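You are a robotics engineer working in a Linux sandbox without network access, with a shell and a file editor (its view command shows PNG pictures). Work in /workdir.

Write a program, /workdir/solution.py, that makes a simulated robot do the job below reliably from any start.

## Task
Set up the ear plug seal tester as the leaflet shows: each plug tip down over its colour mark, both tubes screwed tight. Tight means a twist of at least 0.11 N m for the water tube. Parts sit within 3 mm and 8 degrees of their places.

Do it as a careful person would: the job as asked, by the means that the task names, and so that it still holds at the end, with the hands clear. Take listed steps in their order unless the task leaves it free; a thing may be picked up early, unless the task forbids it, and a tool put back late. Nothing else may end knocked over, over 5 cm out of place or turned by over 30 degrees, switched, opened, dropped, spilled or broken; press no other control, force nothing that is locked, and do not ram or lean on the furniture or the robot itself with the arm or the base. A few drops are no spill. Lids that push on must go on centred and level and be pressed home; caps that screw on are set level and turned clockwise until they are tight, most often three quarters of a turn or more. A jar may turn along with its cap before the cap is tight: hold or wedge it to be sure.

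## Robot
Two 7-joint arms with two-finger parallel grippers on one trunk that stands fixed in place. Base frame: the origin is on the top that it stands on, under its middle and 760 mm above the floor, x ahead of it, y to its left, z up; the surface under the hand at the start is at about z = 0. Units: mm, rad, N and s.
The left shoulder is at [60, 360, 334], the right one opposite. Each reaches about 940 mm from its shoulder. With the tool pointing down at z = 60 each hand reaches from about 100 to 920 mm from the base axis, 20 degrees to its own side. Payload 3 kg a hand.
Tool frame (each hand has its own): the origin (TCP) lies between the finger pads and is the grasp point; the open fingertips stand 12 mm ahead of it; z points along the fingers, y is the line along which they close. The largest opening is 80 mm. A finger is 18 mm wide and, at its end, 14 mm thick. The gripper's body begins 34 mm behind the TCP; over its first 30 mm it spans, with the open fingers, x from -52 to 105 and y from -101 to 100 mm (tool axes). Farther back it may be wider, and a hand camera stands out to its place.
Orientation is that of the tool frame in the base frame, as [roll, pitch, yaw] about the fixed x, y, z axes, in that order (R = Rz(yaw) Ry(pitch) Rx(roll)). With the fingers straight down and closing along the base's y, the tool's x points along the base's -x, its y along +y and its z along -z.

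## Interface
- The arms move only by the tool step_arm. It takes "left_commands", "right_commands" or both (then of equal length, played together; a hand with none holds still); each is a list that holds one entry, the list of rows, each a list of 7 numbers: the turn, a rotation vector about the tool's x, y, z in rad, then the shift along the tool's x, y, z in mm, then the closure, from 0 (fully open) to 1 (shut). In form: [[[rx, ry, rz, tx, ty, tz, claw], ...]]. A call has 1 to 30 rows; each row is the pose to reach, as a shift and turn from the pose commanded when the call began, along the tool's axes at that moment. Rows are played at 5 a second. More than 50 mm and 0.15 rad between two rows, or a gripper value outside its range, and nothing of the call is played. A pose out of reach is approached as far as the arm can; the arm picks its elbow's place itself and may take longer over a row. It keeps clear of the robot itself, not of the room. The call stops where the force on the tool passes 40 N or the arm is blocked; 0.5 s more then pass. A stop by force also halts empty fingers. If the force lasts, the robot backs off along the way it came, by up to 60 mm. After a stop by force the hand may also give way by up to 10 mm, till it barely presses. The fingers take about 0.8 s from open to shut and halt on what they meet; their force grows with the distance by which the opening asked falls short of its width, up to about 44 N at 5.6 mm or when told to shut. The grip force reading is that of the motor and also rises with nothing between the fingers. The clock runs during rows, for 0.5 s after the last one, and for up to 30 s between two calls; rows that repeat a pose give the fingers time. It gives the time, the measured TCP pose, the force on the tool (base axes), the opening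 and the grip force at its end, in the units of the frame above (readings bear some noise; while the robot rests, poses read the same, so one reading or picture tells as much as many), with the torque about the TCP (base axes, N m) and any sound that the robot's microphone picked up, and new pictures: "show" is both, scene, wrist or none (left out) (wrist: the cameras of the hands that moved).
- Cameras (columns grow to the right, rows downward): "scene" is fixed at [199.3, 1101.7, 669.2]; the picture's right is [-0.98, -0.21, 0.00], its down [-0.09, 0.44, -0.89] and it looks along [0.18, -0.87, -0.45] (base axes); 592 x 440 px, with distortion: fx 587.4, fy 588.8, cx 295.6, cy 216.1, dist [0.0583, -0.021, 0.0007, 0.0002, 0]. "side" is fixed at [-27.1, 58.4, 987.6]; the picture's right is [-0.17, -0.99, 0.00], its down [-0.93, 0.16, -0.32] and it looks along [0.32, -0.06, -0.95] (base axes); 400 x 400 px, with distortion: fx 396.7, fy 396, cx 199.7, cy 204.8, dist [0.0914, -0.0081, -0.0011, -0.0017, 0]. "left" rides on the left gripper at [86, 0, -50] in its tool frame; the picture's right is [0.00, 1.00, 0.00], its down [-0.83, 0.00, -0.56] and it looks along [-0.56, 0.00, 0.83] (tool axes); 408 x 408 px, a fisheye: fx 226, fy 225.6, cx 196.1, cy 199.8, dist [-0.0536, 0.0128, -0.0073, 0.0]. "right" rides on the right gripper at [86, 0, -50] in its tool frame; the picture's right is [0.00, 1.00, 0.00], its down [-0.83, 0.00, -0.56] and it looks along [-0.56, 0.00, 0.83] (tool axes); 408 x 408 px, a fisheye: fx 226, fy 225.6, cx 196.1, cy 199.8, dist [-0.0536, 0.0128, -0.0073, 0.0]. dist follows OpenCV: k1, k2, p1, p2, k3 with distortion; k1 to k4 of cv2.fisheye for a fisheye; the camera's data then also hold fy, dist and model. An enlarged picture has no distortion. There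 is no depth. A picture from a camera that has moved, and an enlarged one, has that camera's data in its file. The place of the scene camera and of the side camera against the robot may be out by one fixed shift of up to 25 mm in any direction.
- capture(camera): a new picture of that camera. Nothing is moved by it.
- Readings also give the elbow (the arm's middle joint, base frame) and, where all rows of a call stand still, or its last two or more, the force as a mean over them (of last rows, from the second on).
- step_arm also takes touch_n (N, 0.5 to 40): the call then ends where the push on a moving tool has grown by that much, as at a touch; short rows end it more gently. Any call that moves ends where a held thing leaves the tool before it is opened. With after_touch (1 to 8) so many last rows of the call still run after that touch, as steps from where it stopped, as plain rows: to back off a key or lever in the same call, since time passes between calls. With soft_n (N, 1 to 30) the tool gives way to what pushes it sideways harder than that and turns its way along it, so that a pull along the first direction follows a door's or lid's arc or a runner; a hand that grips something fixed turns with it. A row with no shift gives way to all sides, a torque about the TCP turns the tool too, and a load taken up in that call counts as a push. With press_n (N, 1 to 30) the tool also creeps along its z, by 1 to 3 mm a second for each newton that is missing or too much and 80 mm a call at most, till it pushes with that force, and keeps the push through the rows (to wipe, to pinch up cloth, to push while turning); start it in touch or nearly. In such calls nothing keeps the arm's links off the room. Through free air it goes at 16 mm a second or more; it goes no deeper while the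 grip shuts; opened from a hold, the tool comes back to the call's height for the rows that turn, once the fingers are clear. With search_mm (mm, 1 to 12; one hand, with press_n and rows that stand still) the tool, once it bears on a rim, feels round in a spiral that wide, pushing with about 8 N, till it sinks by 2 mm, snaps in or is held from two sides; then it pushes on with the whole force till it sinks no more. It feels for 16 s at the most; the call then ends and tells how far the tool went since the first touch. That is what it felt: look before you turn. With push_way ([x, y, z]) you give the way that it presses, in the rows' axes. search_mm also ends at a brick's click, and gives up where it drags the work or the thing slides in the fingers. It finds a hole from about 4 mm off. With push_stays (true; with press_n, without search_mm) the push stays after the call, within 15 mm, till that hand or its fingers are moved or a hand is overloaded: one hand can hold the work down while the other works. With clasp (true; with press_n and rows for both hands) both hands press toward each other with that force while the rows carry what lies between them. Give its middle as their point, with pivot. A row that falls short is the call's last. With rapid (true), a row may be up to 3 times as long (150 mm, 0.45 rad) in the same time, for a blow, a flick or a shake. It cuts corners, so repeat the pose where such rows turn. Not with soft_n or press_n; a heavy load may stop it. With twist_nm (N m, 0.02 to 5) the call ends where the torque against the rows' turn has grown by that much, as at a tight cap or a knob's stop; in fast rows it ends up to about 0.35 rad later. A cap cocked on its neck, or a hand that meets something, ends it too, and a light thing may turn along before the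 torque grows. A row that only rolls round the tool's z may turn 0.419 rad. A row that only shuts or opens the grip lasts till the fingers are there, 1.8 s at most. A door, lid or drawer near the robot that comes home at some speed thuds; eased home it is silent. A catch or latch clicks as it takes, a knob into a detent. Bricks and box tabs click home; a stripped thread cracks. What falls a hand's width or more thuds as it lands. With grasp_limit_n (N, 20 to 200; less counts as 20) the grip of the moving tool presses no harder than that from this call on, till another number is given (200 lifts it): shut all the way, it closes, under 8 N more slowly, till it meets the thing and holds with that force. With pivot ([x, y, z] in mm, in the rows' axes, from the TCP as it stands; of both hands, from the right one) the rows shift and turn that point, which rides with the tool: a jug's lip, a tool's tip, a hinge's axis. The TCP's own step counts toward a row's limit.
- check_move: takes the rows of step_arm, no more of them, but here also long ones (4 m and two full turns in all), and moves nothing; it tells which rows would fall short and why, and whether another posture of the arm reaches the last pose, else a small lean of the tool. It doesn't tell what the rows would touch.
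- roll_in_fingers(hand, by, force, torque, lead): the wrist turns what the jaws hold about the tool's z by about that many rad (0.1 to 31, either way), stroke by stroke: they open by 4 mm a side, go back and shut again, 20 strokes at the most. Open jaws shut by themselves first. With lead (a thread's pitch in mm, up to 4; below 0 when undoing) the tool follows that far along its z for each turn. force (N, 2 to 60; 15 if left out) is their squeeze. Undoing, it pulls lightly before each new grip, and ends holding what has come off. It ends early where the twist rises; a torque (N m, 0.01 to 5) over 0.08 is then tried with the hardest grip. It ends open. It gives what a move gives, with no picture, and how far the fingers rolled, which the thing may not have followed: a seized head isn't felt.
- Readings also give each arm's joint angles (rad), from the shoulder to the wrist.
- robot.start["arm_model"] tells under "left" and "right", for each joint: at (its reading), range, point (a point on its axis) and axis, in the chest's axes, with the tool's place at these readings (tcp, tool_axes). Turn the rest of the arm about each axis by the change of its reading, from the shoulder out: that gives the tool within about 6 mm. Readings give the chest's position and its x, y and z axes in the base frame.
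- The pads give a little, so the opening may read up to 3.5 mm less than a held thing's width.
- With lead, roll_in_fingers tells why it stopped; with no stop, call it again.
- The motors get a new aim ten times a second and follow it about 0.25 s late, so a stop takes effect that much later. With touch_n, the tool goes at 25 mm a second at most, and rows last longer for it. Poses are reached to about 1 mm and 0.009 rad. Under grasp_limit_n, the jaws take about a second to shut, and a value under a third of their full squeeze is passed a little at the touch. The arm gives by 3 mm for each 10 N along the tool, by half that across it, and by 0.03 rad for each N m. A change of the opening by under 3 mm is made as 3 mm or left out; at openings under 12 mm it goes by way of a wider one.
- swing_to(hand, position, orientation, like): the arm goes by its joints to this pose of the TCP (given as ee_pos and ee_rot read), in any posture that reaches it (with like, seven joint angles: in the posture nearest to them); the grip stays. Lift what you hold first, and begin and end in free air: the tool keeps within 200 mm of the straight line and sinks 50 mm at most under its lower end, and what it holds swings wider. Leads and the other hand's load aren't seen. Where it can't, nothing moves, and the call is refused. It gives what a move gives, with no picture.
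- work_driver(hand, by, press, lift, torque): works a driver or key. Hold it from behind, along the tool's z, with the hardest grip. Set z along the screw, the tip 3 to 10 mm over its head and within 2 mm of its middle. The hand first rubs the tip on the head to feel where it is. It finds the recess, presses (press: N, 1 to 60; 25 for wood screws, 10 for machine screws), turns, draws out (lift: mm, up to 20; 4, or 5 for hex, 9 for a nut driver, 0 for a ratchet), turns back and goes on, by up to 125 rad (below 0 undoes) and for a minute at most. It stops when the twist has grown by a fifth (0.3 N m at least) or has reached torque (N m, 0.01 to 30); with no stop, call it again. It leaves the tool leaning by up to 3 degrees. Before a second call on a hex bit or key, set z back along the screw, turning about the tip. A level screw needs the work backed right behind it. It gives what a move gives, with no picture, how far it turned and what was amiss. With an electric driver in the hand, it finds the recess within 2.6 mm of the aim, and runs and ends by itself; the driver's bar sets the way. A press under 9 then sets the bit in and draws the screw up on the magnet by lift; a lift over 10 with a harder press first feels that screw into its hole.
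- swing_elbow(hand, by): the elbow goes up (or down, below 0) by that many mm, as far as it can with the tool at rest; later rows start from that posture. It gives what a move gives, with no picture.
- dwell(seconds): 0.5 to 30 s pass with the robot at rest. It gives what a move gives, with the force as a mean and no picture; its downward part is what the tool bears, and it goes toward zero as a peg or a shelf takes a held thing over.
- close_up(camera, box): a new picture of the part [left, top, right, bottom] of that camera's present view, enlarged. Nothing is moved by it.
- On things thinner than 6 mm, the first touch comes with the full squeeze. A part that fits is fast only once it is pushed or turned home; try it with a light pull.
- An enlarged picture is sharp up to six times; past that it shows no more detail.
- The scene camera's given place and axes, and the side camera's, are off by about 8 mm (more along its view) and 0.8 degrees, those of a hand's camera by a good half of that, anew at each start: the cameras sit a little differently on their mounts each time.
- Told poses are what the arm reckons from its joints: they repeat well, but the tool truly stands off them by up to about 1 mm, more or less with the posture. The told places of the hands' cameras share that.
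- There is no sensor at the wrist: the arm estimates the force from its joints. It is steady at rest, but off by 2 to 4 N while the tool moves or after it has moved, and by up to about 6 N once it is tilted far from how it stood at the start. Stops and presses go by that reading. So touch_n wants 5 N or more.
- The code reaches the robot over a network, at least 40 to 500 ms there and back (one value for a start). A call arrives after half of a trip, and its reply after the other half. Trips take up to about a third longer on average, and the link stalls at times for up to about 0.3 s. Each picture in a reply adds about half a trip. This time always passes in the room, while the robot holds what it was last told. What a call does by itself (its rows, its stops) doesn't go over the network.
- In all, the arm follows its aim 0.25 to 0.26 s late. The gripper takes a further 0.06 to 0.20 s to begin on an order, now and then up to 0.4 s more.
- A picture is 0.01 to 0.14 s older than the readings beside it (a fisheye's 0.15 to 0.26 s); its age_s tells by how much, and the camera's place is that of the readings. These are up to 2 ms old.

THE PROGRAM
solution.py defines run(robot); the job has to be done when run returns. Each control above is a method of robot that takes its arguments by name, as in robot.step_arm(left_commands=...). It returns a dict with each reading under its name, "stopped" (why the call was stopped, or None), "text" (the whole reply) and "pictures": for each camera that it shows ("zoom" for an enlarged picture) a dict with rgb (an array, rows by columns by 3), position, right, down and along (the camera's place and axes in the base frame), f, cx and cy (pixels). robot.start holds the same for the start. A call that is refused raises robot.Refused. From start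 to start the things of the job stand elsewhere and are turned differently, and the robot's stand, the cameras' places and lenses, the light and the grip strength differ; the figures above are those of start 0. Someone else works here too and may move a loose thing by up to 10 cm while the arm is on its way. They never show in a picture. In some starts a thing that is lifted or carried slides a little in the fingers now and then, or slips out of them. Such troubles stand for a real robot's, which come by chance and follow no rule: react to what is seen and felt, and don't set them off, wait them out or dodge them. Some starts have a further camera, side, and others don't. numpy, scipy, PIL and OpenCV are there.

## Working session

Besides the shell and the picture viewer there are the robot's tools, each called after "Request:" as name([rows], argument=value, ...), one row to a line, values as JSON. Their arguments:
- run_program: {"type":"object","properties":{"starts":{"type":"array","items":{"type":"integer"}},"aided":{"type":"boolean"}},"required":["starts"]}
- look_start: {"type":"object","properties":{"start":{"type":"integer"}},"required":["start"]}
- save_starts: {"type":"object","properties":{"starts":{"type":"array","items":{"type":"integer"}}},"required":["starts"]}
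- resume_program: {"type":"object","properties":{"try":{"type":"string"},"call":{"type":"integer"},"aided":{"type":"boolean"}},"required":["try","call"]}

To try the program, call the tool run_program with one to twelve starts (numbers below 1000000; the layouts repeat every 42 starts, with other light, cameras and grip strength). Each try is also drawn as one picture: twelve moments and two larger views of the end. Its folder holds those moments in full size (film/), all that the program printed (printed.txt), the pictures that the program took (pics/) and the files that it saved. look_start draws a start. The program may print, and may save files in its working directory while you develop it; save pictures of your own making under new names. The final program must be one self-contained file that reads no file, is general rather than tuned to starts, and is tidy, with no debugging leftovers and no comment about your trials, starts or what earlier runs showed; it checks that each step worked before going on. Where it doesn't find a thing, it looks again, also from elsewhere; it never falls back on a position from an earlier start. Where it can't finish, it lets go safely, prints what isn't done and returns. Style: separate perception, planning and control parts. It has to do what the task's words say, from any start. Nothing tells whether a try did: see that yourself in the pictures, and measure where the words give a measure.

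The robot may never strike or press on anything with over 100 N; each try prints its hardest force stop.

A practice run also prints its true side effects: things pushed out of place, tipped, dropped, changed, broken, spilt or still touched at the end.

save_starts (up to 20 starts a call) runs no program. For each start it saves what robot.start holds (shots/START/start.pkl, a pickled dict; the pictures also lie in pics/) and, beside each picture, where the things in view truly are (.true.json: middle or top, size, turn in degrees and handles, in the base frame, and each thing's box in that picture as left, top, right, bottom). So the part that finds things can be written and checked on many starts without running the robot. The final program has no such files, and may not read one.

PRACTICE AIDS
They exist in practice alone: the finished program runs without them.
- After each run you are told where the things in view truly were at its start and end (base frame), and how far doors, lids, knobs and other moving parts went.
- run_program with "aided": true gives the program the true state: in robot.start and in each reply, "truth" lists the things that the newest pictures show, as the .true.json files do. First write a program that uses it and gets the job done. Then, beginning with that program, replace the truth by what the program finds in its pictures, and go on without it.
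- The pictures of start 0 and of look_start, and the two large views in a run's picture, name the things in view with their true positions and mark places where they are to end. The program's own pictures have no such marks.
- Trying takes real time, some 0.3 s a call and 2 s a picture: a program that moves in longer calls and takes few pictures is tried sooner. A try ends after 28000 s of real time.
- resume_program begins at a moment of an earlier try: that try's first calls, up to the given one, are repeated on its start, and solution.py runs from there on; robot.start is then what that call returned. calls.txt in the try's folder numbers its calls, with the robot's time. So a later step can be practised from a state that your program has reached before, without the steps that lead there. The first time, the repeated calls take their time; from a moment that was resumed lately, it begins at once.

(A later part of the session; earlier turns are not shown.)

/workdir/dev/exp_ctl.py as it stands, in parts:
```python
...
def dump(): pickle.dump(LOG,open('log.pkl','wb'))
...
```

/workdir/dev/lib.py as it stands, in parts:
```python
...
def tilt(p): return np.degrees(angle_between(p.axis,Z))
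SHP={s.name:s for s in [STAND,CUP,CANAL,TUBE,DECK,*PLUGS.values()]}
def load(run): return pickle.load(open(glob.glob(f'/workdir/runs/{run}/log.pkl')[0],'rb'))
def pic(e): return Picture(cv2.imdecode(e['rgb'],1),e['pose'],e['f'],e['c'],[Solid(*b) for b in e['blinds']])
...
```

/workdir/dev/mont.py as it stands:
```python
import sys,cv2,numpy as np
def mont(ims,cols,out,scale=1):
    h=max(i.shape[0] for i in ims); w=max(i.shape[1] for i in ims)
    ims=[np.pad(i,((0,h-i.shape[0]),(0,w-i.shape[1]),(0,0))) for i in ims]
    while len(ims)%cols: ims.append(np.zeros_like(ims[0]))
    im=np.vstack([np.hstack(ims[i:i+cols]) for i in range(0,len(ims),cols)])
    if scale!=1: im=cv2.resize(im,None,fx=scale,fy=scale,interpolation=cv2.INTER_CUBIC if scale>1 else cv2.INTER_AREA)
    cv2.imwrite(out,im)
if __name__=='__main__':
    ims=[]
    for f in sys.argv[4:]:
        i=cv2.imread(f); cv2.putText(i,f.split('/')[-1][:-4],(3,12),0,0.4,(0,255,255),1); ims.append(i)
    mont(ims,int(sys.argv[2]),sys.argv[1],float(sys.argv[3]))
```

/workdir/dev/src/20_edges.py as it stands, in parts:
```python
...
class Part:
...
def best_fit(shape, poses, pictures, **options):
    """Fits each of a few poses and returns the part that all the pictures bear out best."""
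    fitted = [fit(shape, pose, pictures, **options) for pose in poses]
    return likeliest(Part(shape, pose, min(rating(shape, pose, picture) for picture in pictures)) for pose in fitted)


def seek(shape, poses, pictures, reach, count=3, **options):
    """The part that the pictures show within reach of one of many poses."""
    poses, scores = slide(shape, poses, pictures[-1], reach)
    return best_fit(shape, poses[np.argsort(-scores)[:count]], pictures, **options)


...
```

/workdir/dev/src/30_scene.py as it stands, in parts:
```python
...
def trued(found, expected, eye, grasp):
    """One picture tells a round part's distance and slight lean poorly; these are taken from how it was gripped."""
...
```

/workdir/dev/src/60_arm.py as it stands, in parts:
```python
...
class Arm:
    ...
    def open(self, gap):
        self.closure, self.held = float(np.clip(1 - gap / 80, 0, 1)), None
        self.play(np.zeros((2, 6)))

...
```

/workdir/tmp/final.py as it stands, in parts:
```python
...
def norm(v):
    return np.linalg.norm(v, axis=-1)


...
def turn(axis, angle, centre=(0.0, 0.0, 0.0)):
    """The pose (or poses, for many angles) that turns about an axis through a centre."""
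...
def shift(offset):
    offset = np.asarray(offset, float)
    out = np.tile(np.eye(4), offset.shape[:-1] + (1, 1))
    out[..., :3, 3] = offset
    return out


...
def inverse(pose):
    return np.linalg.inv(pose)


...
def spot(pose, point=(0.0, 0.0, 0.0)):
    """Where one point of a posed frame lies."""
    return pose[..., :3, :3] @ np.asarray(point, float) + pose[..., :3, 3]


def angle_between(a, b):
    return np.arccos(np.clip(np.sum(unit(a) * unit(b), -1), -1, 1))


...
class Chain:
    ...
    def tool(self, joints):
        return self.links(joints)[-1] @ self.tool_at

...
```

```bash
cd /workdir/dev; cat src/70_job.py
```

```text
class Crew:
    """Moves the two arms about the scene, one at a time, while the other rests out of the way."""

    def __init__(self, robot):
        link = Link(robot)
        self.arms = [Arm(link, "left"), Arm(link, "right")]
        self.pedestals = [solid for arm in self.arms for solid in arm.chain.pedestal()]
        self.scene = Scene(shift([*SEARCH_CENTRE, BOARD_LEVEL]))

    def other(self, arm):
        return self.arms[arm is self.arms[0]]

    def space(self, arm, other_joints, solids, cramped=False):
        """What an arm keeps clear of; a cramped space does with smaller safety margins."""
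        other = self.other(arm)
        hand = [solid.moved(other.chain.tool(other_joints)) for solid in other.body()]
        solids = [solid.padded(-cramped * min(solid.pad, 3)) for solid in solids]
        solids += [solid.padded(SELF_CLEARANCE - cramped * (8 if solid.rounded else 26)) for solid in self.pedestals]
        return Space(solids, other.chain.solids(other_joints) + hand)

    def admits(self, arm, pose, opening):
        """Close to its pedestals, the robot itself is asked whether it lets a hand take a pose."""
        gap = Space(self.pedestals, floor=-np.inf).clearance(hand_solids(opening), pose[None], 40.0)[0]
        return gap > SELF_CLEARANCE + 5 or arm.can_reach(pose, opening)

    def router(self, arm):
        return Router(arm.chain, self.space(arm, self.other(arm).joints, self.scene.solids() + [CLUTTER]), arm.body())

    def clear(self, arm):
        """Lifts the hand, and what it holds, straight up out of the clutter."""
        top = raised(arm.pose, arm.body(), 0)
        if top[2, 3] > arm.pose[2, 3] + 4:
            arm.move(top)

    def withdraw(self, arm):
        """Frees a hand that may be among things, and takes it up out of the clutter."""
        if arm.closure == 1:
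            arm.open(arm.gap + 12)
        if arm.pose[2, 3] < 180:
            arm.move(arm.pose @ shift(-45 * Z), pace=8)
        self.clear(arm)

    def swing(self, arm, goal, pose=None):
        """Swings to a posture leg by leg, with a new route where a leg is refused or ends in another posture."""
        self.clear(arm)
        barred = []
        for _ in range(6):
            route = self.router(arm).route(arm.joints, goal, barred)
            if route is None:
                break
            for index, leg in enumerate(zip(route, route[1:]), 2):
                try:
                    if not arm.swing(leg[1], pose if index == len(route) else None):
                        raise Setback("the arm was stopped on its way")
                except Refusal:
                    barred.append(np.array(leg))
                    break
                if index == len(route):
                    return
                if np.abs(arm.joints - leg[1])[[1, 3, 4, 5]].max() > 0.3:
                    break
        raise Setback("the arm found no clear way")

    def park(self, arm):
        if norm(spot(arm.pose) - spot(arm.chain.tool(arm.rest))) > 20:
            self.swing(arm, arm.rest)

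    def travel(self, arm, pose, like):
        """Brings the tool to rest at a pose over the clutter, in a posture like the one given."""
        self.park(self.other(arm))
        goal = arm.chain.follow(like, pose)
        if goal is None:
            goal, _ = self.router(arm).posture(pose, like)
        if goal is None:
            raise Setback("the arm does not reach")
        self.swing(arm, goal, pose)
        arm.move(pose)

    def view(self, arm, target, distance, yaw, tilt, aside):
        """Points an arm's camera at a target, from as near the given side as it can; returns whether it could."""
        self.park(self.other(arm))
        router = self.router(arm)
        for change in (0, 0.25, -0.25, 0.5, -0.5):
            pose = viewpoint(target, distance, yaw + change, tilt, aside)
            posture, strain = router.posture(pose, arm.joints)
            if strain < 4 and router.space.clearance(router.body, pose[None])[0] > 15:
                self.travel(arm, pose, posture)
                return True
        return False


class Scout:
    """Takes the hand cameras to where they can see, and keeps the scene up to date."""

    def __init__(self, crew):
        self.crew, self.refuted = crew, []

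    def stations(self, arms):
        """Visits places from which a camera looks straight down; yields the arm and the point under it."""
        for (x, y, yaw), arm in itertools.product(STATIONS, arms):
            below = spot(self.crew.scene.bench, [x, y * arm.sign, -BOARD_LEVEL])
            if self.crew.view(arm, below, 380, yaw * arm.sign, 0.598, 0):
                yield arm, below

    def find_stand(self, arm):
        """A picture of the stand and its pose in it."""
        for _ in self.stations([arm]):
            for offset in (0 * X, 140 * Y, -140 * Y, 120 * X):
                point = spot(self.crew.scene.stand) + offset
                picture = arm.look_round(point + 30 * Z, 135)
                stand = seek(STAND, shift(point) @ resting_poses(STAND), [picture], 90)
                if stand.score > 0.45 and Match(STAND, stand.pose, picture, 1).share > 0.8:
                    return picture, stand.pose
        raise Setback("the stand is nowhere to be seen")

    def calibrate(self, arm):
        """Measures the camera's mount from several views of the stand; returns the colours of the stand's marks."""
        sightings = [self.find_stand(arm)]
        for yaw, tilt in ((0, 0.1), (-1.3, 0.5), (-2.6, 0.35)):
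            stand = Part(STAND, levelled(sightings[0][1], BOARD_LEVEL))
            if self.crew.view(arm, stand.middle, 230, yaw * arm.sign, tilt, 0.12):
                picture = arm.look_at(stand, 4)
                sightings.append((picture, seek(STAND, stand.pose[None], [picture], 15).pose))
        correction, pose = calibrate(sightings, BOARD_LEVEL)
        ratings = [rating(STAND, p.pose @ inverse(correction) @ inverse(p.pose) @ pose, p) for p, _ in sightings]
        if len(ratings) < 3 or min(ratings) < 0.4:
            raise Setback("the views of the stand do not agree")
        arm.mount, self.crew.scene = arm.mount @ correction, Scene(pose)
        return mark_colours(*sightings[1])

    def confirm(self, arm, guess, blinds):
        """The part that an enlarged picture shows at a guess, rated lower if it is unlikely or was wrong before."""
        scene = self.crew.scene
        picture = arm.look_at(guess, 10, blinds)
        part = locate(guess, [picture], scene, 8)
        wrong = sum(p.shape is part.shape and norm(p.middle - part.middle) < 15 for p in self.refuted)
        part.score *= 0.8 ** wrong * credibility(part, picture, scene.tester() + scene.loose)
        return part

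    def survey(self, shapes, known):
        """Looks the bench over, from more and more places, till it is sure of a part for each of the shapes."""
        scene = self.crew.scene
        scene.loose, doubtful, missing = list(known), [], list(shapes)
        stations = self.stations(sorted(self.crew.arms, key=lambda arm: arm.pose[2, 3]))
        while missing and (station := next(stations, None)):
            arm, below = station
            blinds = [solid for part in scene.tester()[1:] + scene.loose for solid in part.solids()]
            blinds += scene.room + self.crew.pedestals
            tiles = [arm.look_round(below + [x, y, 0], 120, blinds) for x in (-165, 0, 165) for y in (-165, 0, 165)]
            for shape in (DECK, TUBE, CANAL, *PLUGS.values(), CUP):
                for guess in candidates(shape, tiles, scene)[:4] if shape in missing else []:
                    if shape not in missing or guess.score < 0.8 * FAINT:
                        break
                    part = self.confirm(arm, guess, blinds)
                    (scene.loose if part.is_sure else doubtful).append(part)
                    if part.is_sure:
                        missing.remove(shape)
                        for hiding in [blinds] + [tile.blinds for tile in tiles]:
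                            hiding += part.solids()
        for part in sorted(doubtful, key=lambda part: -part.score):
            apart = all(norm(part.middle - other.middle) > 20 for other in scene.loose)
            if part.shape in missing and part.score > FAINT and apart:
                missing.remove(part.shape)
                scene.loose.append(part)

    def look_again(self, arm, part, earlier):
        """A loose part, measured anew from where the hand is, and the pictures taken of it so far."""
        scene = self.crew.scene
        pictures = earlier + [arm.look_at(part, 10, scene.room + blinds_of(scene.tester() + scene.loose))]
        found = locate(part, pictures, scene, 12)
        unmoved = norm(found.middle - part.middle) < 2.5 and angle_between(found.axis, part.axis) < 0.2
        if found.score < (0.8 * FAINT if unmoved else 0.77 * part.shape.sure):
            self.refuted.append(part)
            raise Setback(f"the {part.shape.name} is no longer where it was")
        return found, pictures

    def look_in_hand(self, arm):
        part = arm.load()
        found = locate_held(part, arm.look_at(part, 7, blinds_of(self.crew.scene.tester())), arm.pose)
        if found.score < FAINT:
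            raise Setback(f"the {part.shape.name} sits in the fingers in an unknown way")
        arm.held = Part(part.shape, inverse(arm.pose) @ found.pose)

    def look_at_tester(self, arm, seat=None, reach=8.0):
        """Measures where the tester is, past what may be at a seat; returns whether it was seen."""
        scene = self.crew.scene
        mark = [part for part in scene.tester() if not part.shape.is_round][-1]
        over = [part for part in scene.tester() if part.middle[2] > mark.middle[2]]
        blinds = blinds_of(over + ([arm.load()] if arm.held else [scene.seated(seat)]))
        poses = turn(Z, np.arange(-reach, reach + 1, 4) / 90, mark.middle) @ mark.pose
        pictures = [arm.look_at(mark, reach / 2, blinds)]
        found = likeliest([best_fit(mark.shape, [mark.pose], pictures, doubt=LEVEL),
                           seek(mark.shape, poses, pictures, reach, doubt=LEVEL)])
        if found.is_sure:
            scene.stand = levelled(found.pose @ inverse(mark.pose) @ scene.stand, BOARD_LEVEL)
        return found.is_sure

    def look_at_seat(self, arm, seat):
        """The part that is seen at a seat."""
        part = self.crew.scene.seated(seat)
        others = [other for other in self.crew.scene.tester() if norm(other.middle - part.middle) > 1]
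        return locate_seated(part, arm.look_at(part, 9, blinds_of(others)))

    def inspect(self, seat):
        """Finds the tester again, from high up if it has been moved, and returns the part seen at a seat."""
        scene = self.crew.scene
        arm = min(self.crew.arms, key=lambda arm: arm.pose[2, 3])
        for _ in itertools.chain([None], (self.look_at_tester(arm, seat, 120) for _ in self.stations([arm]))):
            if self.crew.view(arm, scene.seated(seat).middle, 220, 0, 0.1, 0) and self.look_at_tester(arm, seat):
                return self.look_at_seat(arm, seat)
        raise Setback("the tester is nowhere to be seen")


class Fitter:
    """Takes the parts one by one and fits them to the tester."""

    def __init__(self, robot):
        self.crew = Crew(robot)
        self.scout, self.shunned, self.trying = Scout(self.crew), [], None
        self.seats = leaflet_steps(PLUGS)

    @property
    def scene(self):
        return self.crew.scene

    def open_seats(self):
        return [seat for seat in self.seats if seat not in self.scene.filled]

    def planner(self, arm, part, cramped):
        space = self.crew.space(arm, self.crew.other(arm).rest, self.scene.solids(but=part), cramped)
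        return Planner(part, arm.chain, arm.joints, space, self.shunned, functools.partial(self.crew.admits, arm))

    def plan(self, parts, seat, arms):
        """The arm, the part and the plan that bring a part nearer to a seat most easily."""
        best, limit = None, 36
        for cramped in (False, True):
            planners = {(arm, part): self.planner(arm, part, cramped) for arm in arms for part in parts}
            tiers = [(price, goals, part) for part in parts for price, goals in goal_tiers(part, seat, self.scene)]
            for price, goals, part in sorted(tiers, key=lambda tier: tier[0]):
                goals = list(goals) if price < limit else []
                for arm in arms:
                    if plan := planners[arm, part].plan(goals, price, limit):
                        best, limit = (arm, part, plan), plan.cost
            if best and (cramped or len(self.shunned) < 2):
                return best
        raise Setback(f"no {seat.shape.name} was found within reach")

    def feel_to(self, arm, pose):
        """Goes to a pose that should be in free air, ready to stop at a touch."""
        free = arm.move(pose, pace=5, touch_n=7)
        if norm(spot(arm.pose) - spot(pose)) > 2.5:
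            raise Setback("the arm fell short" if free else "the hand touched something on its way")

    def close_in(self, arm, part, seat, plan):
        """Brings the open fingers round a part, measuring it and planning anew on the way."""
        for _ in range(4):
            self.trying = plan.pick.pose
            self.crew.clear(arm)
            arm.open(plan.pick.opening)
            self.crew.travel(arm, raised(plan.pick.near, arm.body(), 45), plan.pick.joints)
            seen, pictures = self.scout.look_again(arm, part, [])
            self.feel_to(arm, shift(seen.middle - part.middle) @ plan.pick.near)
            part, _ = self.scout.look_again(arm, seen, pictures)
            plan = self.plan([part], seat, [arm])[2]
            if is_close(arm.pose, plan.pick.near, 20, 0.3):
                arm.open(plan.pick.opening)
                arm.move(plan.pick.near)
                self.feel_to(arm, plan.pick.pose)
                return plan
        raise Setback(f"the {part.shape.name} does not keep still")

    def take(self, arm, shape, plan):
        if not arm.shut(plan.grip.width, 200 if shape in (DECK, TUBE) else 30):
            raise Setback(f"the fingers missed the {shape.name}")
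        arm.hold(Part(shape, plan.pick.pose @ inverse(plan.grip.pose)), spot(plan.pick.pose))

    def carry(self, arm, plan, height):
        """Brings the held part to a height over its goal, and returns that goal as it is seen from there."""
        self.trying, is_deck = plan.place.pose, arm.held.shape is DECK
        offset = inverse(self.scene.stand) @ plan.goal
        arm.rise(12, pace=6)
        top = raised(shift(height * Z) @ plan.place.pose, arm.body(), 25)
        self.crew.travel(arm, top @ shift(70 * is_deck * Y), plan.place.joints)
        if plan.on_tester and not self.scout.look_at_tester(arm):
            raise Setback("the tester is not where it was")
        hover = shift(height * Z) @ self.aim(arm, self.scene.stand @ offset)
        arm.move(shift(max((top - hover)[2, 3], 5) * Z) @ hover)
        self.feel_to(arm, hover)
        if plan.on_tester and not is_deck:
            self.scout.look_at_tester(arm)
        return self.scene.stand @ offset

    def aim(self, arm, goal):
        """The tool pose that puts the part at its goal; for an upright one, by how it is seen to sit in the fingers."""
        if goal[2, 2] > 0.5:
            self.scout.look_in_hand(arm)
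        end = over_goal(goal, arm.held, arm.pose)
        if Space(self.scene.solids()).clearance(hand_solids(arm.gap), end[None])[0] < -2:
            raise Setback(f"the {arm.held.shape.name} has shifted too far in the fingers")
        return end

    def lower(self, arm, goal, height):
        """Lines the held part up at a height over its goal and lowers it till it touches."""
        end = self.aim(arm, goal)
        arm.move(shift(height * Z) @ end)
        arm.move(shift(-2 * Z) @ end, pace=2, touch_n=6)

    def press_in(self, arm, seat, goal, **options):
        """Presses the held part down, harder if it sticks half way in; returns how far over its goal it stays."""
        short = (arm.press(seat.force, **options) @ arm.held.pose - goal)[2, 3]
        for force in (seat.force + 6, seat.force + 14):
            if seat.thread + 1.5 < short < seat.depth - 4:
                short = (arm.press(force) @ arm.held.pose - goal)[2, 3]
        return short

    def insert(self, arm, seat, goal):
        """Lowers the held part into its seat, and feels for the opening if it keeps missing it."""
        for search in ({}, {}, {"search_mm": 3}, {"search_mm": 5}):
            self.lower(arm, goal, seat.depth + 3)
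            short = self.press_in(arm, seat, goal, **search)
            if short < seat.thread + 2.3:
                return
            arm.rise(seat.depth + 6 - short, pace=5)
        raise Setback(f"the {seat.shape.name} does not go into its place")

    def screw_tight(self, arm, goal):
        """Turns a water tube down its thread, stroke by stroke, till it is proved tight.

        The grip is light, so that the fingers slip before the whole tester turns; it grows if a proof fails.
        """
        bottom, grip = (goal @ inverse(arm.held.pose))[2, 3], 20
        screw = np.array([0, 0, 1, 0, 0, THREAD_PITCH / (2 * np.pi)])
        for strokes in range(14):
            self.wind_back(arm, goal)
            self.grip_tube(arm, grip)
            stroke = np.linspace(0, arm.roll_range()[1] - PROOF_STEPS * PROOF_TURN, 31)[1:]
            snug = not arm.play(np.outer(stroke, screw), twist_nm=SNUG)
            if (snug or strokes > 4) and arm.pose[2, 3] < bottom + 2:
                if self.prove_tight(arm, grip):
                    return
                grip += 4
        raise Setback("the water tube does not get tight")

    def wind_back(self, arm, goal):
        """Opens the fingers, turns the wrist back as far as it goes, and centres the hand on the water tube."""
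        arm.open(44)
        back = arm.roll_range()[0]
        for _ in range(2):
            arm.play(np.outer(np.arange(1, 9) / 16, [0, 0, back, 0, 0, 0]))
        upright = swing(arm.pose[:3, 2], -Z, spot(arm.pose)) @ arm.pose
        arm.move(shift((spot(goal) - spot(upright)) * (X + Y)) @ upright)

    def grip_tube(self, arm, grip):
        if arm.closure < 1 and not arm.shut(34, grip):
            raise Setback("the water tube is not on its neck")

    def prove_tight(self, arm, grip):
        """Turns the tube on in small steps; returns whether it bore well over the twist asked twice in a row."""
        twists = [0.0]
        for _ in range(PROOF_STEPS):
            twists.append(self.measure_twist(arm, grip))
            if min(twists[-2:]) > 1.6 * TIGHT:
                print(f"The water tube bore twists of {twists[-2]:.2f} and {twists[-1]:.2f} N m.")
                return True
        return False

    def measure_twist(self, arm, grip):
        """Turns the tube a little further and lets go; returns the twist that it bore, from the drop in torque."""
        self.grip_tube(arm, grip)
        arm.play(np.outer([0.25, 0.5, 0.75, 1, 1, 1], [0, 0, PROOF_TURN, 0, 0, 0]))
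        loaded = arm.reading("torque")[2]
        arm.open(44)
        return loaded - arm.reading("torque")[2]

    def let_go(self, arm, approach):
        """Opens the fingers, at first only so far that a lying part comes to rest between them, and draws back."""
        if arm.held and arm.load().axis[2] < 0.5:
            arm.open(arm.gap + 4.5)
            arm.command("dwell", seconds=2.5)
        arm.open(approach.opening)
        arm.move(arm.pose @ shift(-approach.back * Z), pace=8)

    def put_back(self, arm, pick):
        self.crew.travel(arm, raised(pick.pose, arm.body(), 45), pick.joints)
        if arm.move(shift(20 * Z) @ pick.pose, pace=5, touch_n=6):
            arm.move(shift(-3 * Z) @ pick.pose, pace=2, touch_n=6)
        self.let_go(arm, pick)

    def stage(self, arm, seat, plan):
        depth = seat.depth * plan.on_tester
        goal = self.carry(arm, plan, depth + 10)
        self.lower(arm, goal, depth + 5)
        self.let_go(arm, plan.place)
        self.scene.loose.append(Part(seat.shape, goal))
        if goal[2, 2] < 0.5:
            self.scene.awkward.append(drum(15, (0, 15), spot(plan.pick.pose)[:2]))

    def install(self, arm, seat, plan):
        goal = plan.goal
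        if seat.shape not in (CANAL, TUBE) or not is_entered(arm.load(), seat, goal):
            goal = self.carry(arm, plan, seat.depth + 10)
            self.insert(arm, seat, goal)
        else:
            self.press_in(arm, seat, goal)
        if seat.thread:
            self.screw_tight(arm, goal)
        self.let_go(arm, plan.place)
        self.scout.look_at_tester(arm, seat)
        if not is_home(self.scout.look_at_seat(arm, seat), self.scene.seated(seat).pose):
            raise Setback(f"the {seat.shape.name} does not sit right")
        self.scene.filled.append(seat)
        self.shunned = []

    def transfer(self, seat):
        """Moves one part: onto its seat if it can be gripped for that, else to where it can."""
        parts = [part for part in self.scene.loose if part.shape is seat.shape]
        at_seat = [part for part in parts if norm(part.middle - self.scene.seated(seat).middle) < 30]
        arm, part, plan = self.plan(at_seat or parts, seat, self.crew.arms)
        self.scene.loose.remove(part)
        plan = self.close_in(arm, part, seat, plan)
        self.take(arm, seat.shape, plan)
        try:
            (self.install if plan.final else self.stage)(arm, seat, plan)
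        finally:
            if arm.held:
                self.put_back(arm, plan.pick)

    def take_stock(self):
        """Frees the hands, then finds the tester and the parts that are still to be fitted."""
        for arm in self.crew.arms:
            self.crew.withdraw(arm)
        fresh = [arm for arm in self.crew.arms if arm.mount is MOUNT]
        for arm in fresh:
            self.seats = leaflet_steps(self.scout.calibrate(arm))
        askew = [] if fresh else self.check_seats()
        missing = [seat.shape for seat in self.open_seats()]
        for part in askew:
            missing.remove(part.shape)
        self.scout.survey(missing, askew)

    def check_seats(self):
        """Looks at the seat filled last and at the next one; returns the parts that are there but not home."""
        filled, askew = self.scene.filled, []
        for seat in filled[-1:] + self.open_seats()[:1]:
            part = self.scout.inspect(seat)
            home = is_home(part, self.scene.seated(seat).pose)
            if seat in filled and not home:
                filled.remove(seat)
            elif seat not in filled and home and not seat.thread:
                filled.append(seat)
            if seat not in filled and part.is_sure:
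                askew.append(part)
        return askew

    def work(self):
        """Fills the seats in their order; takes stock anew after each setback, or a picture that can't be used."""
        for arm in self.crew.arms:
            arm.rise(max(0, 380 - arm.pose[2, 3]), pace=40)
        known, tries = False, collections.Counter()
        while self.open_seats() and tries[len(self.scene.filled)] < MOST_TRIES:
            tries[len(self.scene.filled)] += 1
            try:
                self.trying = None
                if not known:
                    self.take_stock()
                known = True
                self.transfer(self.open_seats()[0])
            except (Setback, ValueError, IndexError, cv2.error) as setback:
                print(f"Setback: {setback}.")
                known = False
                self.shunned += [] if self.trying is None else [self.trying]

    def finish(self):
        for arm in sorted(self.crew.arms, key=lambda arm: arm.pose[2, 3]):
            try:
                self.crew.withdraw(arm)
                self.crew.park(arm)
            except Setback as setback:
                print(f"The {arm.side} arm is not at rest: {setback}.")
        undone = ", ".join(seat.shape.name for seat in self.open_seats())
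        print(f"Not fitted: {undone}." if undone else "The tester is set up.")


def run(robot):
    fitter = Fitter(robot)
    try:
        fitter.work()
    finally:
        fitter.finish()
```

```bash
cd /workdir/dev; cat src/50_plan.py; cat src/60_arm.py
```

```text
CLUTTER = block((-300, 1000), (-800, 800), (0, 84))
TRANSIT_HEIGHT = 98.0
LEAST_STRAIN = 0.3
UPRIGHT_PRICE, LYING_PRICE = 2, 8
SIGHT_LINE = Solid(shift([55, 0, -24]) @ turn(Y, 0.72), [35, 0, 0], spacing=7)


@dataclass(eq=False)
class Grip:
    """A way to hold a part: the tool's pose in the part's frame, the part's width there, and a cost."""
    pose: np.ndarray
    width: float
    cost: float

    @property
    def from_above(self):
        return self.pose[2, 2] < -0.999


def round_grips(shape, width, section, heights):
    """Grips across a round section of a part, from above and leaning to all degrees."""
    axis = np.outer(np.arange(*section, 0.5), Z)
    own, hand = Space(shape.solids, floor=-np.inf), hand_solids(width + 1)
    leans, least = np.radians([14, 26, 36, 44, 52, 60, 75, 90, 108, 128, 140]), 4 if shape in PLUGS.values() else 8
    for lean, (rank, height), aside in itertools.product([0, *leans, *-leans], enumerate(heights), (0, 4, 7.5, 10.5)):
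        pose = shift([aside * np.sign(lean), 0, height]) @ turn(Y, lean) @ DOWN
        on_pads = np.clip(8.5 - np.abs(apply(inverse(pose), axis) - 3 * Z).max(1), 0, 3).sum() / 2
        if (lean or not aside) and on_pads > least and own.clearance(hand, pose[None])[0] > 0.2:
            yield Grip(pose, width, 1.5 * abs(lean) + 0.5 * bool(lean) + 0.3 * rank + 0.03 * aside
                       + 2 * ramp(on_pads, 22, 11) + 7 * (on_pads < 11 or aside > 8))


def end_grips(shape):
    """Grips on both ends of a round part that lies on its side."""
    lying = lying_poses(shape)[0]
    for spin, aside in itertools.product((np.pi / 2, -np.pi / 2), (0, 4, -4, 7, -7)):
        tool = shift([0, aside, max(2 * shape.radius - 5, 13.5)]) @ DOWN @ turn(Z, spin)
        yield Grip(inverse(lying) @ tool, shape.height, 4.5 + 0.1 * aside ** 2 + 2 * (shape in PLUGS.values()))


def deck_grips():
    """Grips across the deck's width and, at a price, across one of its necks."""
    for lean in np.radians([0, 14, -14, 26, -26, 38, -38]):
        raised = shift((12 * np.cos(lean) + 9 * abs(np.sin(lean)) + 1.4) * Z) @ turn(Y, lean) @ DOWN
        for y, spin in itertools.product((0, 22, -22), (np.pi / 2, -np.pi / 2)):
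            yield Grip(shift(y * Y) @ turn(Z, spin) @ raised, 48, 3 * abs(lean) + 0.05 * abs(y))
        for centre, spin in itertools.product(SEATS, around(8)):
            yield Grip(shift([*centre, 10]) @ turn(Z, spin) @ raised, 28.3, 3 * abs(lean) + 3 + abs(np.sin(spin)))


SECTIONS = {CUP: [(36, (2, 40), (34, 39, 28, 10, 3))],
            TUBE: [(34, (18, 74), (61, 68, 32)), (38.8, (0, 16), (8, 3, -1))],
            CANAL: [(26, (20, 29.5), (33.3, 29, 25, 21)), (20, (1, 20), (6, 2))],
            **{plug: [(6.2, (20, 29.5), (31.5, 28, 33, 24)), (11.5, (4, 14), (11, 6))] for plug in PLUGS.values()}}


@functools.cache
def grips(shape):
    kinds = [deck_grips()] if shape is DECK else [end_grips(shape)] + [round_grips(shape, *s) for s in SECTIONS[shape]]
    return sorted(itertools.chain(*kinds), key=lambda grip: grip.cost)


@dataclass
class Approach:
    """A tool pose at a part, the opening that the fingers come or go with, and the posture that reaches it."""
    pose: np.ndarray
    back: float
    opening: float
    joints: np.ndarray
    cost: float

    @property
    def near(self):
        """The pose from which the hand comes in along its fingers."""
        return self.pose @ shift(-self.back * Z)


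@dataclass
class Plan:
    """How one arm takes a part and where it puts it: on its seat, or somewhere to be gripped anew."""
    grip: Grip
    pick: Approach
    goal: np.ndarray
    place: Approach
    final: bool
    cost: float

    @property
    def on_tester(self):
        return self.final or self.goal[2, 3] > SHOULDER


class Planner:
    """Plans how one arm takes a part and puts it down, shunning tool poses that have failed before.

    `admits` has the last word on whether the arm can get to a tool pose.
    """

    def __init__(self, part, chain, joints, space, shunned, admits):
        self.part, self.chain, self.joints, self.space, self.shunned = part, chain, joints, space, shunned
        self.admits, self.tool, self.memory = admits, chain.tool(joints), {}

    def clear_poses(self, poses, back, openings):
        """Cost, opening and pose, for the tool poses that the hand can come into and be lifted out of.

        Poses that have failed cost more. The one that the hand is about to reach costs less and needs less room.
        """
        at_hand = np.array([is_close(pose, self.tool, 70, 0.2) for pose in poses])
        for rank, opening in enumerate(openings):
            hand = hand_solids(opening)
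            fits = self.space.clearance(hand, poses, 2.0) + 1.7 * at_hand > 1
            if fits.any() and opening <= 80:
                free = poses[fits]
                ways = [free @ shift(-d * Z) for d in (0, back / 2, back)] + [shift(h * Z) @ free for h in (25, 60)]
                gaps = self.space.clearance(hand, np.concatenate(ways), 8.0).reshape(len(ways), -1).min(0)
                costs = rank + ramp(gaps, 8, 1) + 0.8 * ramp(self.space.clearance([SIGHT_LINE], free), 16, 4)
                for pose, gap, cost, bonus in zip(free, gaps, costs, at_hand[fits]):
                    if gap + 1.7 * bonus > 1:
                        failures = sum(is_close(pose, other, 25, 0.6) for other in self.shunned)
                        yield cost + 2 * failures ** 2 - bonus, opening, pose

    def approach(self, poses, grip, openings, joints):
        """The best of the tool poses for a grip, with the fingers at one of the openings, or None."""
        shape, poses = self.part.shape, poses[poses[..., 2, 2] < -0.45]
        if not len(poses):
            return None
        back = 27 - apply(inverse(grip.pose), shape.surface)[:, 2].min() if shape.is_round else 40
        router, best = Router(self.chain, self.space, []), None
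        for cost, opening, pose in sorted(self.clear_poses(poses, back, openings), key=lambda option: option[0]):
            if best and cost + LEAST_STRAIN >= best.cost:
                break
            posture, strain = router.posture(pose, joints)
            if cost + strain < (best.cost if best else np.inf):
                lifted = (shift(80 * Z) @ pose @ shift(-d * Z) for d in (0, back))
                if all(router.can_slide(posture, top) for top in lifted) and self.admits(pose, opening):
                    best = Approach(pose, back, opening, posture, cost + strain)
        return best

    @remembered
    def pick(self, grip, skew):
        """Round parts are taken at any turn about their axis; one that is only to be laid down, also askew."""
        part, pose, spins = self.part, self.part.pose, [0]
        if part.shape.is_round:
            leaning = np.arctan2(part.axis[1], part.axis[0]) * (angle_between(part.axis, Z) > 0.15)
            pose, spins = along(spot(pose), part.axis), leaning + around(24)
        poses = turn(Z, skew, spot(pose, spot(grip.pose) * Z)) @ pose @ turn(Z, spins) @ grip.pose
        width = grip.width / np.cos(skew) + 28 * abs(np.tan(skew))
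        return self.approach(poses, grip, (width + 18, np.clip(80, width + 6, width + 8)), self.joints)

    def place(self, grip, goal, joints):
        poses = goal @ grip.pose
        poses = poses[self.space.clearance(hand_solids(grip.width - 1.5)[:4], poses, 2.0) > 0.3]
        return self.approach(poses, grip, [min(grip.width + 12, 80)], joints)

    def plan(self, goals, price, limit):
        """The cheapest plan under a limit that brings the part to one of the goals; price 0 is for its seat."""
        shape, best = self.part.shape, None
        skews = (0, 0.35, -0.35, 0.65, -0.65) if abs(self.part.axis[2]) < 0.3 and price >= LYING_PRICE else (0,)
        ways = [(price + grip.cost + 2 * bool(skew) + 2 * abs(skew), grip, skew)
                for grip in grips(shape) for skew in skews if price or grip.from_above or not shape.is_round]
        for cost, grip, skew in sorted(ways, key=lambda way: way[0]):
            if cost + 2 * LEAST_STRAIN >= limit:
                break
            for goal in goals:
                pick = (goal[0] @ grip.pose)[2, 2] < -0.45 and self.pick(grip, skew)
                place = pick and cost + pick.cost + LEAST_STRAIN < limit and self.place(grip, goal, pick.joints)
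                if place and cost + pick.cost + place.cost < limit:
                    limit = cost + pick.cost + place.cost
                    best = Plan(grip, pick, place.pose @ inverse(grip.pose), place, not price, limit)
        return best


def upright_goals(part, scene):
    """The roomiest place to either side of the stand."""
    space = Space([solid for solid in scene.solids(but=part) if solid is not scene.board[0]])
    for spots in scene.flat_spots():
        room = space.distances(spots + 5 * Z).min(0)
        if room.max() > 32:
            yield shift(spots[np.minimum(room, 60).argmax()]) @ turn(Z, around(24))


def lying_poses(shape):
    """A round shape lying over the origin with its top toward x, rolled either way."""
    poses = turn(Y, np.radians(shape.lying_tilt)) @ turn(Z, [0, np.pi]) @ shift(-shape.middle)
    return shift(-lowest(shape.solids, poses[0]) * Z) @ poses


@functools.cache
def righting_hand(shape):
    """The room that the hand needs to take a shape, lying over the origin, so that it can be stood up."""
    upright = shift(SHOULDER * Z * (shape in PLUGS.values()))
    for grip, lying in itertools.product(grips(shape), lying_poses(shape)):
        hand = hand_solids(grip.width + 18)
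        if min(lowest(hand, pose @ grip.pose) for pose in (lying, upright)) > 1.5:
            return [solid.moved(lying @ grip.pose) for solid in hand]


def lying_goals(part, scene, headings, hand):
    """To either side of the stand, poses in which the part lies free at a new place, with room for a hand."""
    shape, lying = part.shape, lying_poses(part.shape)
    space = Space([solid.padded(6 * (solid is not scene.board[0])) for solid in scene.solids() + scene.awkward])
    room = [drum(shape.height / 2 + 20, (5, 80), spacing=20)] + hand
    for spots in scene.flat_spots():
        frames = shift(spots)[:, None] @ turn(Z, headings)
        free = space.clearance(room, frames.reshape(-1, 4, 4), 1.0).reshape(len(spots), -1) > 0
        best = np.minimum(free.mean(1), 0.7).argmax()
        if free.any():
            yield from (frames[best, free[best]] @ rest for rest in lying)


def goal_tiers(part, seat, scene):
    """Where a part may go next, with a price; each goal is a set of poses that differ by a turn about the vertical.

    Best is its seat, then upright on the board (a plug in its canal), then lying with its top away from the robot.
    """
    shape, home = part.shape, scene.seated(seat).pose
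    homes = home @ turn(Z, around(24 if shape.is_round else 2))
    yield 0, [homes]
    if not shape.is_round or (seat.thread and is_entered(part, seat, home)):
        return
    if shape in PLUGS.values():
        yield UPRIGHT_PRICE, [shift(rise * Z) @ homes for rise in (1.5, 4.5)]
    else:
        yield UPRIGHT_PRICE, upright_goals(part, scene)
    yield LYING_PRICE, lying_goals(part, scene, np.linspace(-0.8, 0.8, 7), righting_hand(shape))
    yield LYING_PRICE + 3, lying_goals(part, scene, np.linspace(-1.8, 1.8, 15), righting_hand(shape))
    yield LYING_PRICE + 9, lying_goals(part, scene, around(24), [])


def is_entered(part, seat, goal):
    """Whether a part stands in the opening of its seat, though perhaps not far in."""
    offset = spot(part.pose) - spot(goal)
    return norm(offset[:2]) < 4 and offset[2] < seat.depth and angle_between(part.axis, Z) < 0.2


def is_home(part, goal):
    offset = part.middle - spot(goal, part.shape.middle)
    return part.is_sure and norm(offset) < 2.6 and angle_between(part.axis, goal[:3, 2]) < 0.11


def is_close(a, b, distance, angle):
    return bool(norm(spot(a) - spot(b)) < distance and np.sum(a[:3, :3] * b[:3, :3]) > 1 + 2 * np.cos(angle))


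def over_goal(goal, held, tool):
    """The tool pose nearest to a given one that brings a part, held at a pose in the tool frame, to its goal."""
    now = tool @ held.pose
    if held.shape.is_round:
        return shift(spot(goal) - spot(now)) @ swing(now[:3, 2], goal[:3, 2], spot(now)) @ tool
    return goal @ turn(Z, np.pi * (goal[:3, 0] @ now[:3, 0] < 0)) @ inverse(held.pose)


def lowest(solids, pose):
    return min(apply(pose, solid.points())[:, 2].min() - solid.pad for solid in solids)


def raised(pose, body, least):
    """A tool pose lifted by at least so much, and till all that rides on the tool is over the clutter."""
    return shift(max(least, TRANSIT_HEIGHT - lowest(body, pose)) * Z) @ pose


def viewpoint(target, distance, yaw, tilt, aside):
    """The tool pose whose camera sees a target at a distance, and at an angle aside from its axis."""
    turned = turn(Z, yaw) @ DOWN @ turn(Y, tilt)
    return shift(target - spot(turned @ MOUNT @ turn(X, aside), distance * Z)) @ turned


# ======================================================================================
# Control
# ======================================================================================

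TIGHT = 0.11  # N m that a water tube has to bear
SNUG = 0.2  # growth of the torque, in N m, that ends a stroke
PROOF_STEPS, PROOF_TURN = 8, 0.08  # the most steps of one proof of tightness, and the turn of each
MOST_TRIES = 16  # moves and setbacks for one seat
SEARCH_CENTRE = (280.0, 20.0)  # where the cameras begin to look for the stand
# Camera places round the stand, as x, y and yaw for the left hand; those of the right hand are mirrored.
STATIONS = [(20, 215, 0.0), (150, 150, -1.5), (-20, 40, -2.8), (170, 330, 1.2), (-40, -200, -1.5)]


class Setback(Exception):
    """A step has not worked out."""


class Refusal(Setback):
    """The robot has refused a call, and nothing has moved."""


class Link:
    """The connection to the robot, and its latest readings."""

    def __init__(self, robot):
        self.robot, self.readings = robot, dict(robot.start)

    def call(self, control, **arguments):
        try:
            reply = getattr(self.robot, control)(**arguments)
        except self.robot.Refused as refusal:
            raise Refusal(f"{control} was refused: {refusal}") from refusal
        self.readings.update({name: value for name, value in reply.items() if value is not None})
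        return reply


class Arm:
    """One arm with its gripper and camera. What it holds is kept as a part posed in the tool frame."""

    def __init__(self, link, side):
        start = link.robot.start
        self.link, self.side, self.sign = link, side, 1 if side == "left" else -1
        self.chain = Chain(start["arm_model"][side], shift(start["chest position"]))
        self.lens, self.mount = start["pictures"][side], MOUNT
        self.closure, self.held, self.held_gap = 0.0, None, 0.0
        postures = self.chain.postures(shift([300, 390 * self.sign, 580]) @ DOWN)
        self.rest = postures[self.chain.strain(postures).argmin()]

    def reading(self, name):
        return np.array(self.link.readings[f"{self.side}_{name}"], float)

    @property
    def pose(self):
        return from_step([*Rotation.from_euler("xyz", self.reading("ee_rot")).as_rotvec(), *self.reading("ee_pos")])

    @property
    def joints(self):
        return self.reading("joint angles")

    @property
    def gap(self):
        return float(self.reading("finger_gap"))

    def body(self):
        return hand_solids(self.gap) + (self.held.solids() if self.held else [])

    def load(self):
        """The held part, posed in the base frame."""
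        return Part(self.held.shape, self.pose @ self.held.pose)

    def command(self, control, **arguments):
        """Whether a call ran to its end without being stopped."""
        stopped = self.link.call(control, **arguments)["stopped"]
        if self.held and self.gap < 0.5 * self.held_gap:
            name, self.held = self.held.shape.name, None
            raise Setback(f"the {name} slipped out of the fingers")
        return not stopped

    def rows(self, steps, closure):
        return {f"{self.side}_commands": [[[*map(float, step), float(closure)] for step in steps]]}

    def play(self, steps, **options):
        return self.command("step_arm", **self.rows(steps, self.closure), **options)

    def can_reach(self, pose, gap):
        """Whether the robot knows of a posture for a pose."""
        rows = self.rows([to_step(inverse(self.pose) @ pose)], 1 - gap / 80)
        return "no clear posture" not in self.link.call("check_move", **rows)["text"]

    def trace(self, poses):
        """Goes through poses that lie close together; returns whether it got there without a stop."""
        for stretch in np.array_split(poses, 1 + len(poses) // 25):
            steps = [to_step(inverse(self.pose) @ pose) for pose in stretch]
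            if "fall short" in self.link.call("check_move", **self.rows(steps, self.closure))["text"]:
                raise Refusal("the arm would fall short")
            if not self.play(steps):
                return False
        return True

    def move(self, pose, pace=20.0, **options):
        """Goes straight to a pose, so many mm a row; returns whether it got there without a stop."""
        step = to_step(inverse(self.pose) @ pose)
        count = int(np.clip(np.ceil(max(norm(step[:3]) / 0.1, norm(step[3:]) / pace)), 1, 28))
        return self.play(np.outer(np.r_[1:count + 1, count, count] / count, step), **options)

    def rise(self, height, **options):
        return self.move(shift(height * Z) @ self.pose, **options)

    def swing(self, joints, pose=None):
        """Goes by the joints to a posture; where the robot will not, the tool is led along the same path."""
        pose = self.chain.tool(joints) if pose is None else pose
        try:
            return self.command("swing_to", hand=self.side, position=spot(pose).tolist(), like=joints.tolist(),
                                orientation=Rotation.from_matrix(pose[:3, :3]).as_euler("xyz").tolist())
        except Refusal:
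            path = np.linspace(self.joints, joints, 2 + int(norm(joints - self.joints) / 0.04))
            return self.trace(np.r_[self.chain.tool(path[1:]), pose[None]])

    def roll_range(self):
        """How far the tool can roll about its z from where it is: back (below 0) and on."""
        sense = np.sign(self.chain.axes[6] @ self.chain.tool_at[:3, 2])
        return np.sort(sense * (self.chain.limits[6] - self.joints[6])) + [0.15, -0.2]

    def open(self, gap):
        self.closure, self.held = float(np.clip(1 - gap / 80, 0, 1)), None
        self.play(np.zeros((2, 6)))

    def shut(self, width, force):
        """Closes the fingers; returns whether they have met a thing of the given width."""
        self.closure = 1.0
        self.play(np.zeros((2, 6)), grasp_limit_n=force)
        return abs(self.gap + 1.2 - width) < 2.6

    def hold(self, part, grasp):
        """Takes note of a part that was gripped at a point, which the fingers have drawn to their middle."""
        centred = shift(-spot(inverse(self.pose), grasp) * Y) @ inverse(self.pose)
        self.held, self.held_gap = Part(part.shape, centred @ part.pose), self.gap

    def press(self, force, rows=8, **options):
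        """Pushes straight down with a force, then takes the load off again; returns the pose under load."""
        self.play(np.zeros((rows, 6)), press_n=force, push_way=(-self.pose[2, :3]).tolist(), **options)
        loaded = self.pose
        self.rise(0.3 * np.clip(self.reading("wrist_force")[2] - 1, 0, force))
        return loaded

    def look(self, points, blinds=()):
        """An enlarged picture that takes in the given points."""
        tool, lens = self.pose, self.lens
        x, y, z = apply(inverse(tool @ self.mount), points).T
        angle = np.arctan2(np.hypot(x, y), z)
        radius = angle * np.polyval([*lens["dist"][::-1], 1], np.minimum(angle, 1.3) ** 2)
        uv = unit(np.c_[x, y]) * radius[:, None] * [lens["f"], lens["fy"]] + [lens["cx"], lens["cy"]]
        size = np.array(lens["rgb"].shape[1::-1])
        uv = np.clip(uv, 0, size)
        half = np.maximum(np.ptp(uv, axis=0) / 2, size / 12)
        centre = np.clip((uv.min(0) + uv.max(0)) / 2, half, size - half)
        box = np.r_[centre - half, centre + half].round().astype(int).tolist()
        zoom = self.link.call("close_up", camera=self.side, box=box)["pictures"]["zoom"]
        own = [solid.moved(tool) for solid in hand_solids(self.gap)[:5]]
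        return Picture(zoom["rgb"], tool @ self.mount, zoom["f"], (zoom["cx"], zoom["cy"]), own + list(blinds))

    def look_round(self, point, radius, blinds=()):
        return self.look(point + radius * heading(around(4)), blinds)

    def look_at(self, part, margin, blinds=()):
        outward = part.surface() - part.middle
        return self.look(part.surface() + margin * (unit(outward) + np.sign(outward) / 2), blinds)
```

```bash
cd /workdir/dev; cat src/20_edges.py | sed -n 1,400p | grep -n "^def \|^class \|^    def " ; sed -n '/^def best_fit/,$p' src/20_edges.py; cat lib.py
```

```text
12:def sample(image, uv):
17:def ramp(values, zero, one):
21:def remembered(method):
23:    def lookup(self, *arguments):
31:class Picture:
34:    def __init__(self, rgb, pose, focal, centre, blinds=()):
39:    def project(self, points):
43:    def on_level(self, uv, height):
48:    def scale(self, point):
52:    def shows(self, points):
59:    def normals(self, points, tangents):
63:    def slopes(self, blur):
71:    def edge_maps(self, cell):
85:    def colours(self):
96:    def has_colour(self, name, point, reach):
102:    def profile(self, uv, normal, steps):
108:    def match(self, points, tangents, inks, reach):
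126:class Match:
129:    def __init__(self, shape, pose, picture, reach):
141:    def errors(self, pose):
144:    def trust(self, errors):
148:def refine(matches, poses_of, values, doubt):
150:    def errors(values):
168:def fit(shape, pose, pictures, doubt=LOOSE, axes=np.eye(4)):
173:    def poses_of(values):
183:def rating(shape, pose, picture):
198:def slide(shape, poses, picture, reach):
224:def resting_poses(shape, quick=False):
241:class Part:
247:    def middle(self):
251:    def axis(self):
255:    def is_sure(self):
258:    def surface(self):
261:    def solids(self):
265:def likeliest(parts):
270:def best_fit(shape, poses, pictures, **options):
276:def seek(shape, poses, pictures, reach, count=3, **options):
282:def calibrate(sightings, board_level):
287:    def poses_of(values):
291:    def mismatch(values):
304:def levelled(pose, height):
def best_fit(shape, poses, pictures, **options):
    """Fits each of a few poses and returns the part that all the pictures bear out best."""
    fitted = [fit(shape, pose, pictures, **options) for pose in poses]
    return likeliest(Part(shape, pose, min(rating(shape, pose, picture) for picture in pictures)) for pose in fitted)


def seek(shape, poses, pictures, reach, count=3, **options):
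    """The part that the pictures show within reach of one of many poses."""
    poses, scores = slide(shape, poses, pictures[-1], reach)
    return best_fit(shape, poses[np.argsort(-scores)[:count]], pictures, **options)


def calibrate(sightings, board_level):
    """The correction to a hand camera's mount, and the stand's pose, from pictures and the stand in each."""
    guess = levelled(sightings[0][1], board_level)
    pictures = [picture for picture, _ in sightings]

    def poses_of(values):
        back, stand = inverse(from_step(values[:6])), guess @ from_step(values[6:])
        return [picture.pose @ back @ inverse(picture.pose) @ stand for picture in pictures]

    def mismatch(values):
        errors = [picture.project(apply(pose, STAND.rims[::4, 0])) - picture.project(apply(seen, STAND.rims[::4, 0]))
                  for (picture, seen), pose in zip(sightings, poses_of(values))]
        return np.r_[np.ravel(errors), values / doubt]

    doubt = np.array([0.02, 0.02, 0.02, 8, 8, 8, 0.001, 0.001, 0.2, 30, 30, 0.3])
    values = least_squares(mismatch, np.zeros(12), x_scale=doubt, loss="soft_l1").x
    for reach in (2.0, 1.2, 0.8):
        matches = [Match(STAND, pose, picture, reach) for picture, pose in zip(pictures, poses_of(values))]
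        values = refine(matches, poses_of, values, doubt)
    return from_step(values[:6]), levelled(guess @ from_step(values[6:]), board_level)


def levelled(pose, height):
    """A pose set upright, with its origin at a height."""
    return shift((height - pose[2, 3]) * Z) @ swing(pose[:3, 2], Z, spot(pose)) @ pose
import glob,pickle,os,time,sys
for _f in sorted(glob.glob('/workdir/dev/src/*.py')): exec(compile(open(_f).read(),_f,'exec'))
np.set_printoptions(precision=2,suppress=True,linewidth=170)
cv2.setNumThreads(1)
from mont import mont
def draw(pic,items,k=1,txt=''):
    im=cv2.resize(np.ascontiguousarray(pic.rgb[:,:,::-1]),None,fx=k,fy=k,interpolation=cv2.INTER_CUBIC)
    for n,p in enumerate(items):
        m=Match(p.shape,p.pose,pic,0.7); tr=m.trust(m.errors(p.pose))/np.maximum(m.plain,1e-3)
        for u,t in zip((pic.project(apply(p.pose,m.points))+0.5)*k-0.5,tr): cv2.circle(im,(int(u[0]*16),int(u[1]*16)),16,(0,255,0) if t>0.3 else (0,0,255),-1,cv2.LINE_AA,4)
    for i,t in enumerate(txt.split('\n')): cv2.putText(im,t,(3,16+18*i),0,0.6,(0,255,255),1,cv2.LINE_AA)
    return im
def mk(e,mount=MOUNT):
    p=e['pic']; return Picture(p['rgb'],e['tool']@mount,p['f'],(p['cx'],p['cy']),[s.moved(e['tool']) for s in hand_solids(e['gap'])[:5]])
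def tilt(p): return np.degrees(angle_between(p.axis,Z))
SHP={s.name:s for s in [STAND,CUP,CANAL,TUBE,DECK,*PLUGS.values()]}
def load(run): return pickle.load(open(glob.glob(f'/workdir/runs/{run}/log.pkl')[0],'rb'))
def pic(e): return Picture(cv2.imdecode(e['rgb'],1),e['pose'],e['f'],e['c'],[Solid(*b) for b in e['blinds']])
def show(run,idx,cols=4,scale=1,out='../tmp/a.png'):
    L=load(run); mont([draw(pic(L[i]),[Part(SHP[f[1]],f[2]) for f in L[i]['fits']],1,f'{i} '+' '.join('%s %.2f'%(f[0],f[3]) for f in L[i]['fits'])) for i in idx],cols,out,scale)
```

```bash
cd /workdir/dev; export OMP_NUM_THREADS=1; cat > t_held2.py <<'E'
from lib import *
D=pickle.load(open('../tmp/held.pkl','rb')); rng=np.random.default_rng(0)
out=[]
for n,cnt in (('yellow',60),('black',60),('canal',25),('cup',25),('tube',25),('deck',20)):
    for x in [x for x in D if n in x['name'] and x['first']][-cnt:]:
        S=SHP[x['name']]; tool=x['e']['tool']; picture=pic(x['e']); ex=Part(S,x['exp'])
        if tilt(ex)>40: continue
        g=spot(ex.pose,spot(inverse(ex.pose),spot(tool))*Z); off=spot(inverse(tool),g)[1]*S.is_round
        cen=shift(-off*tool[:3,1])@ex.pose
        for k,pose in (('new',cen),('slide',shift(rng.uniform(2,12)*Z)@cen),('tip',turn(tool[:3,1],rng.uniform(0.15,0.35)*rng.choice([-1,1]),spot(tool,6*Z))@cen)):
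            part=Part(S,pose)
            stiff, free = (dict(doubt=np.array([0.02, tip, 0.05, 1.2, 0.6, 4]), axes=tool) for tip in (0.02, 0.3))
            slides = shift([way * d for way in (Z, tool[:3, 2], part.axis) for d in np.arange(-12, 13, 1.5)])
            tips = turn(tool[:3, 1], np.linspace(-0.42, 0.42, 13), spot(tool, 6 * Z)) @ part.pose
            c=[seek(part.shape, (slides[:, None] @ tips).reshape(-1, 4, 4), [picture], 0, 5, **free), best_fit(S,[pose],[picture],**free)]
            c+=[best_fit(part.shape, [shift(d * Z) @ part.pose], [picture], **stiff) for d in np.arange(-13.5, 8, 1.5)]
            rows=[]
            for f in c:
                r=trued(f, part, picture.eye, spot(tool)) if S.is_round else f
                d=r.middle-x['c']
                rows.append([f.score,norm(f.middle-part.middle),angle_between(f.axis,part.axis),norm(d[:2]),abs(d[2]),abs(tilt(r)-x['tilt'])])
            out.append((n,k,np.array(rows)))
pickle.dump(out,open('../tmp/held2.pkl','wb'))
E
time timeout 560 python t_held2.py
```

```text
real	3m27.213s
user	3m20.918s
sys	0m6.005s
```

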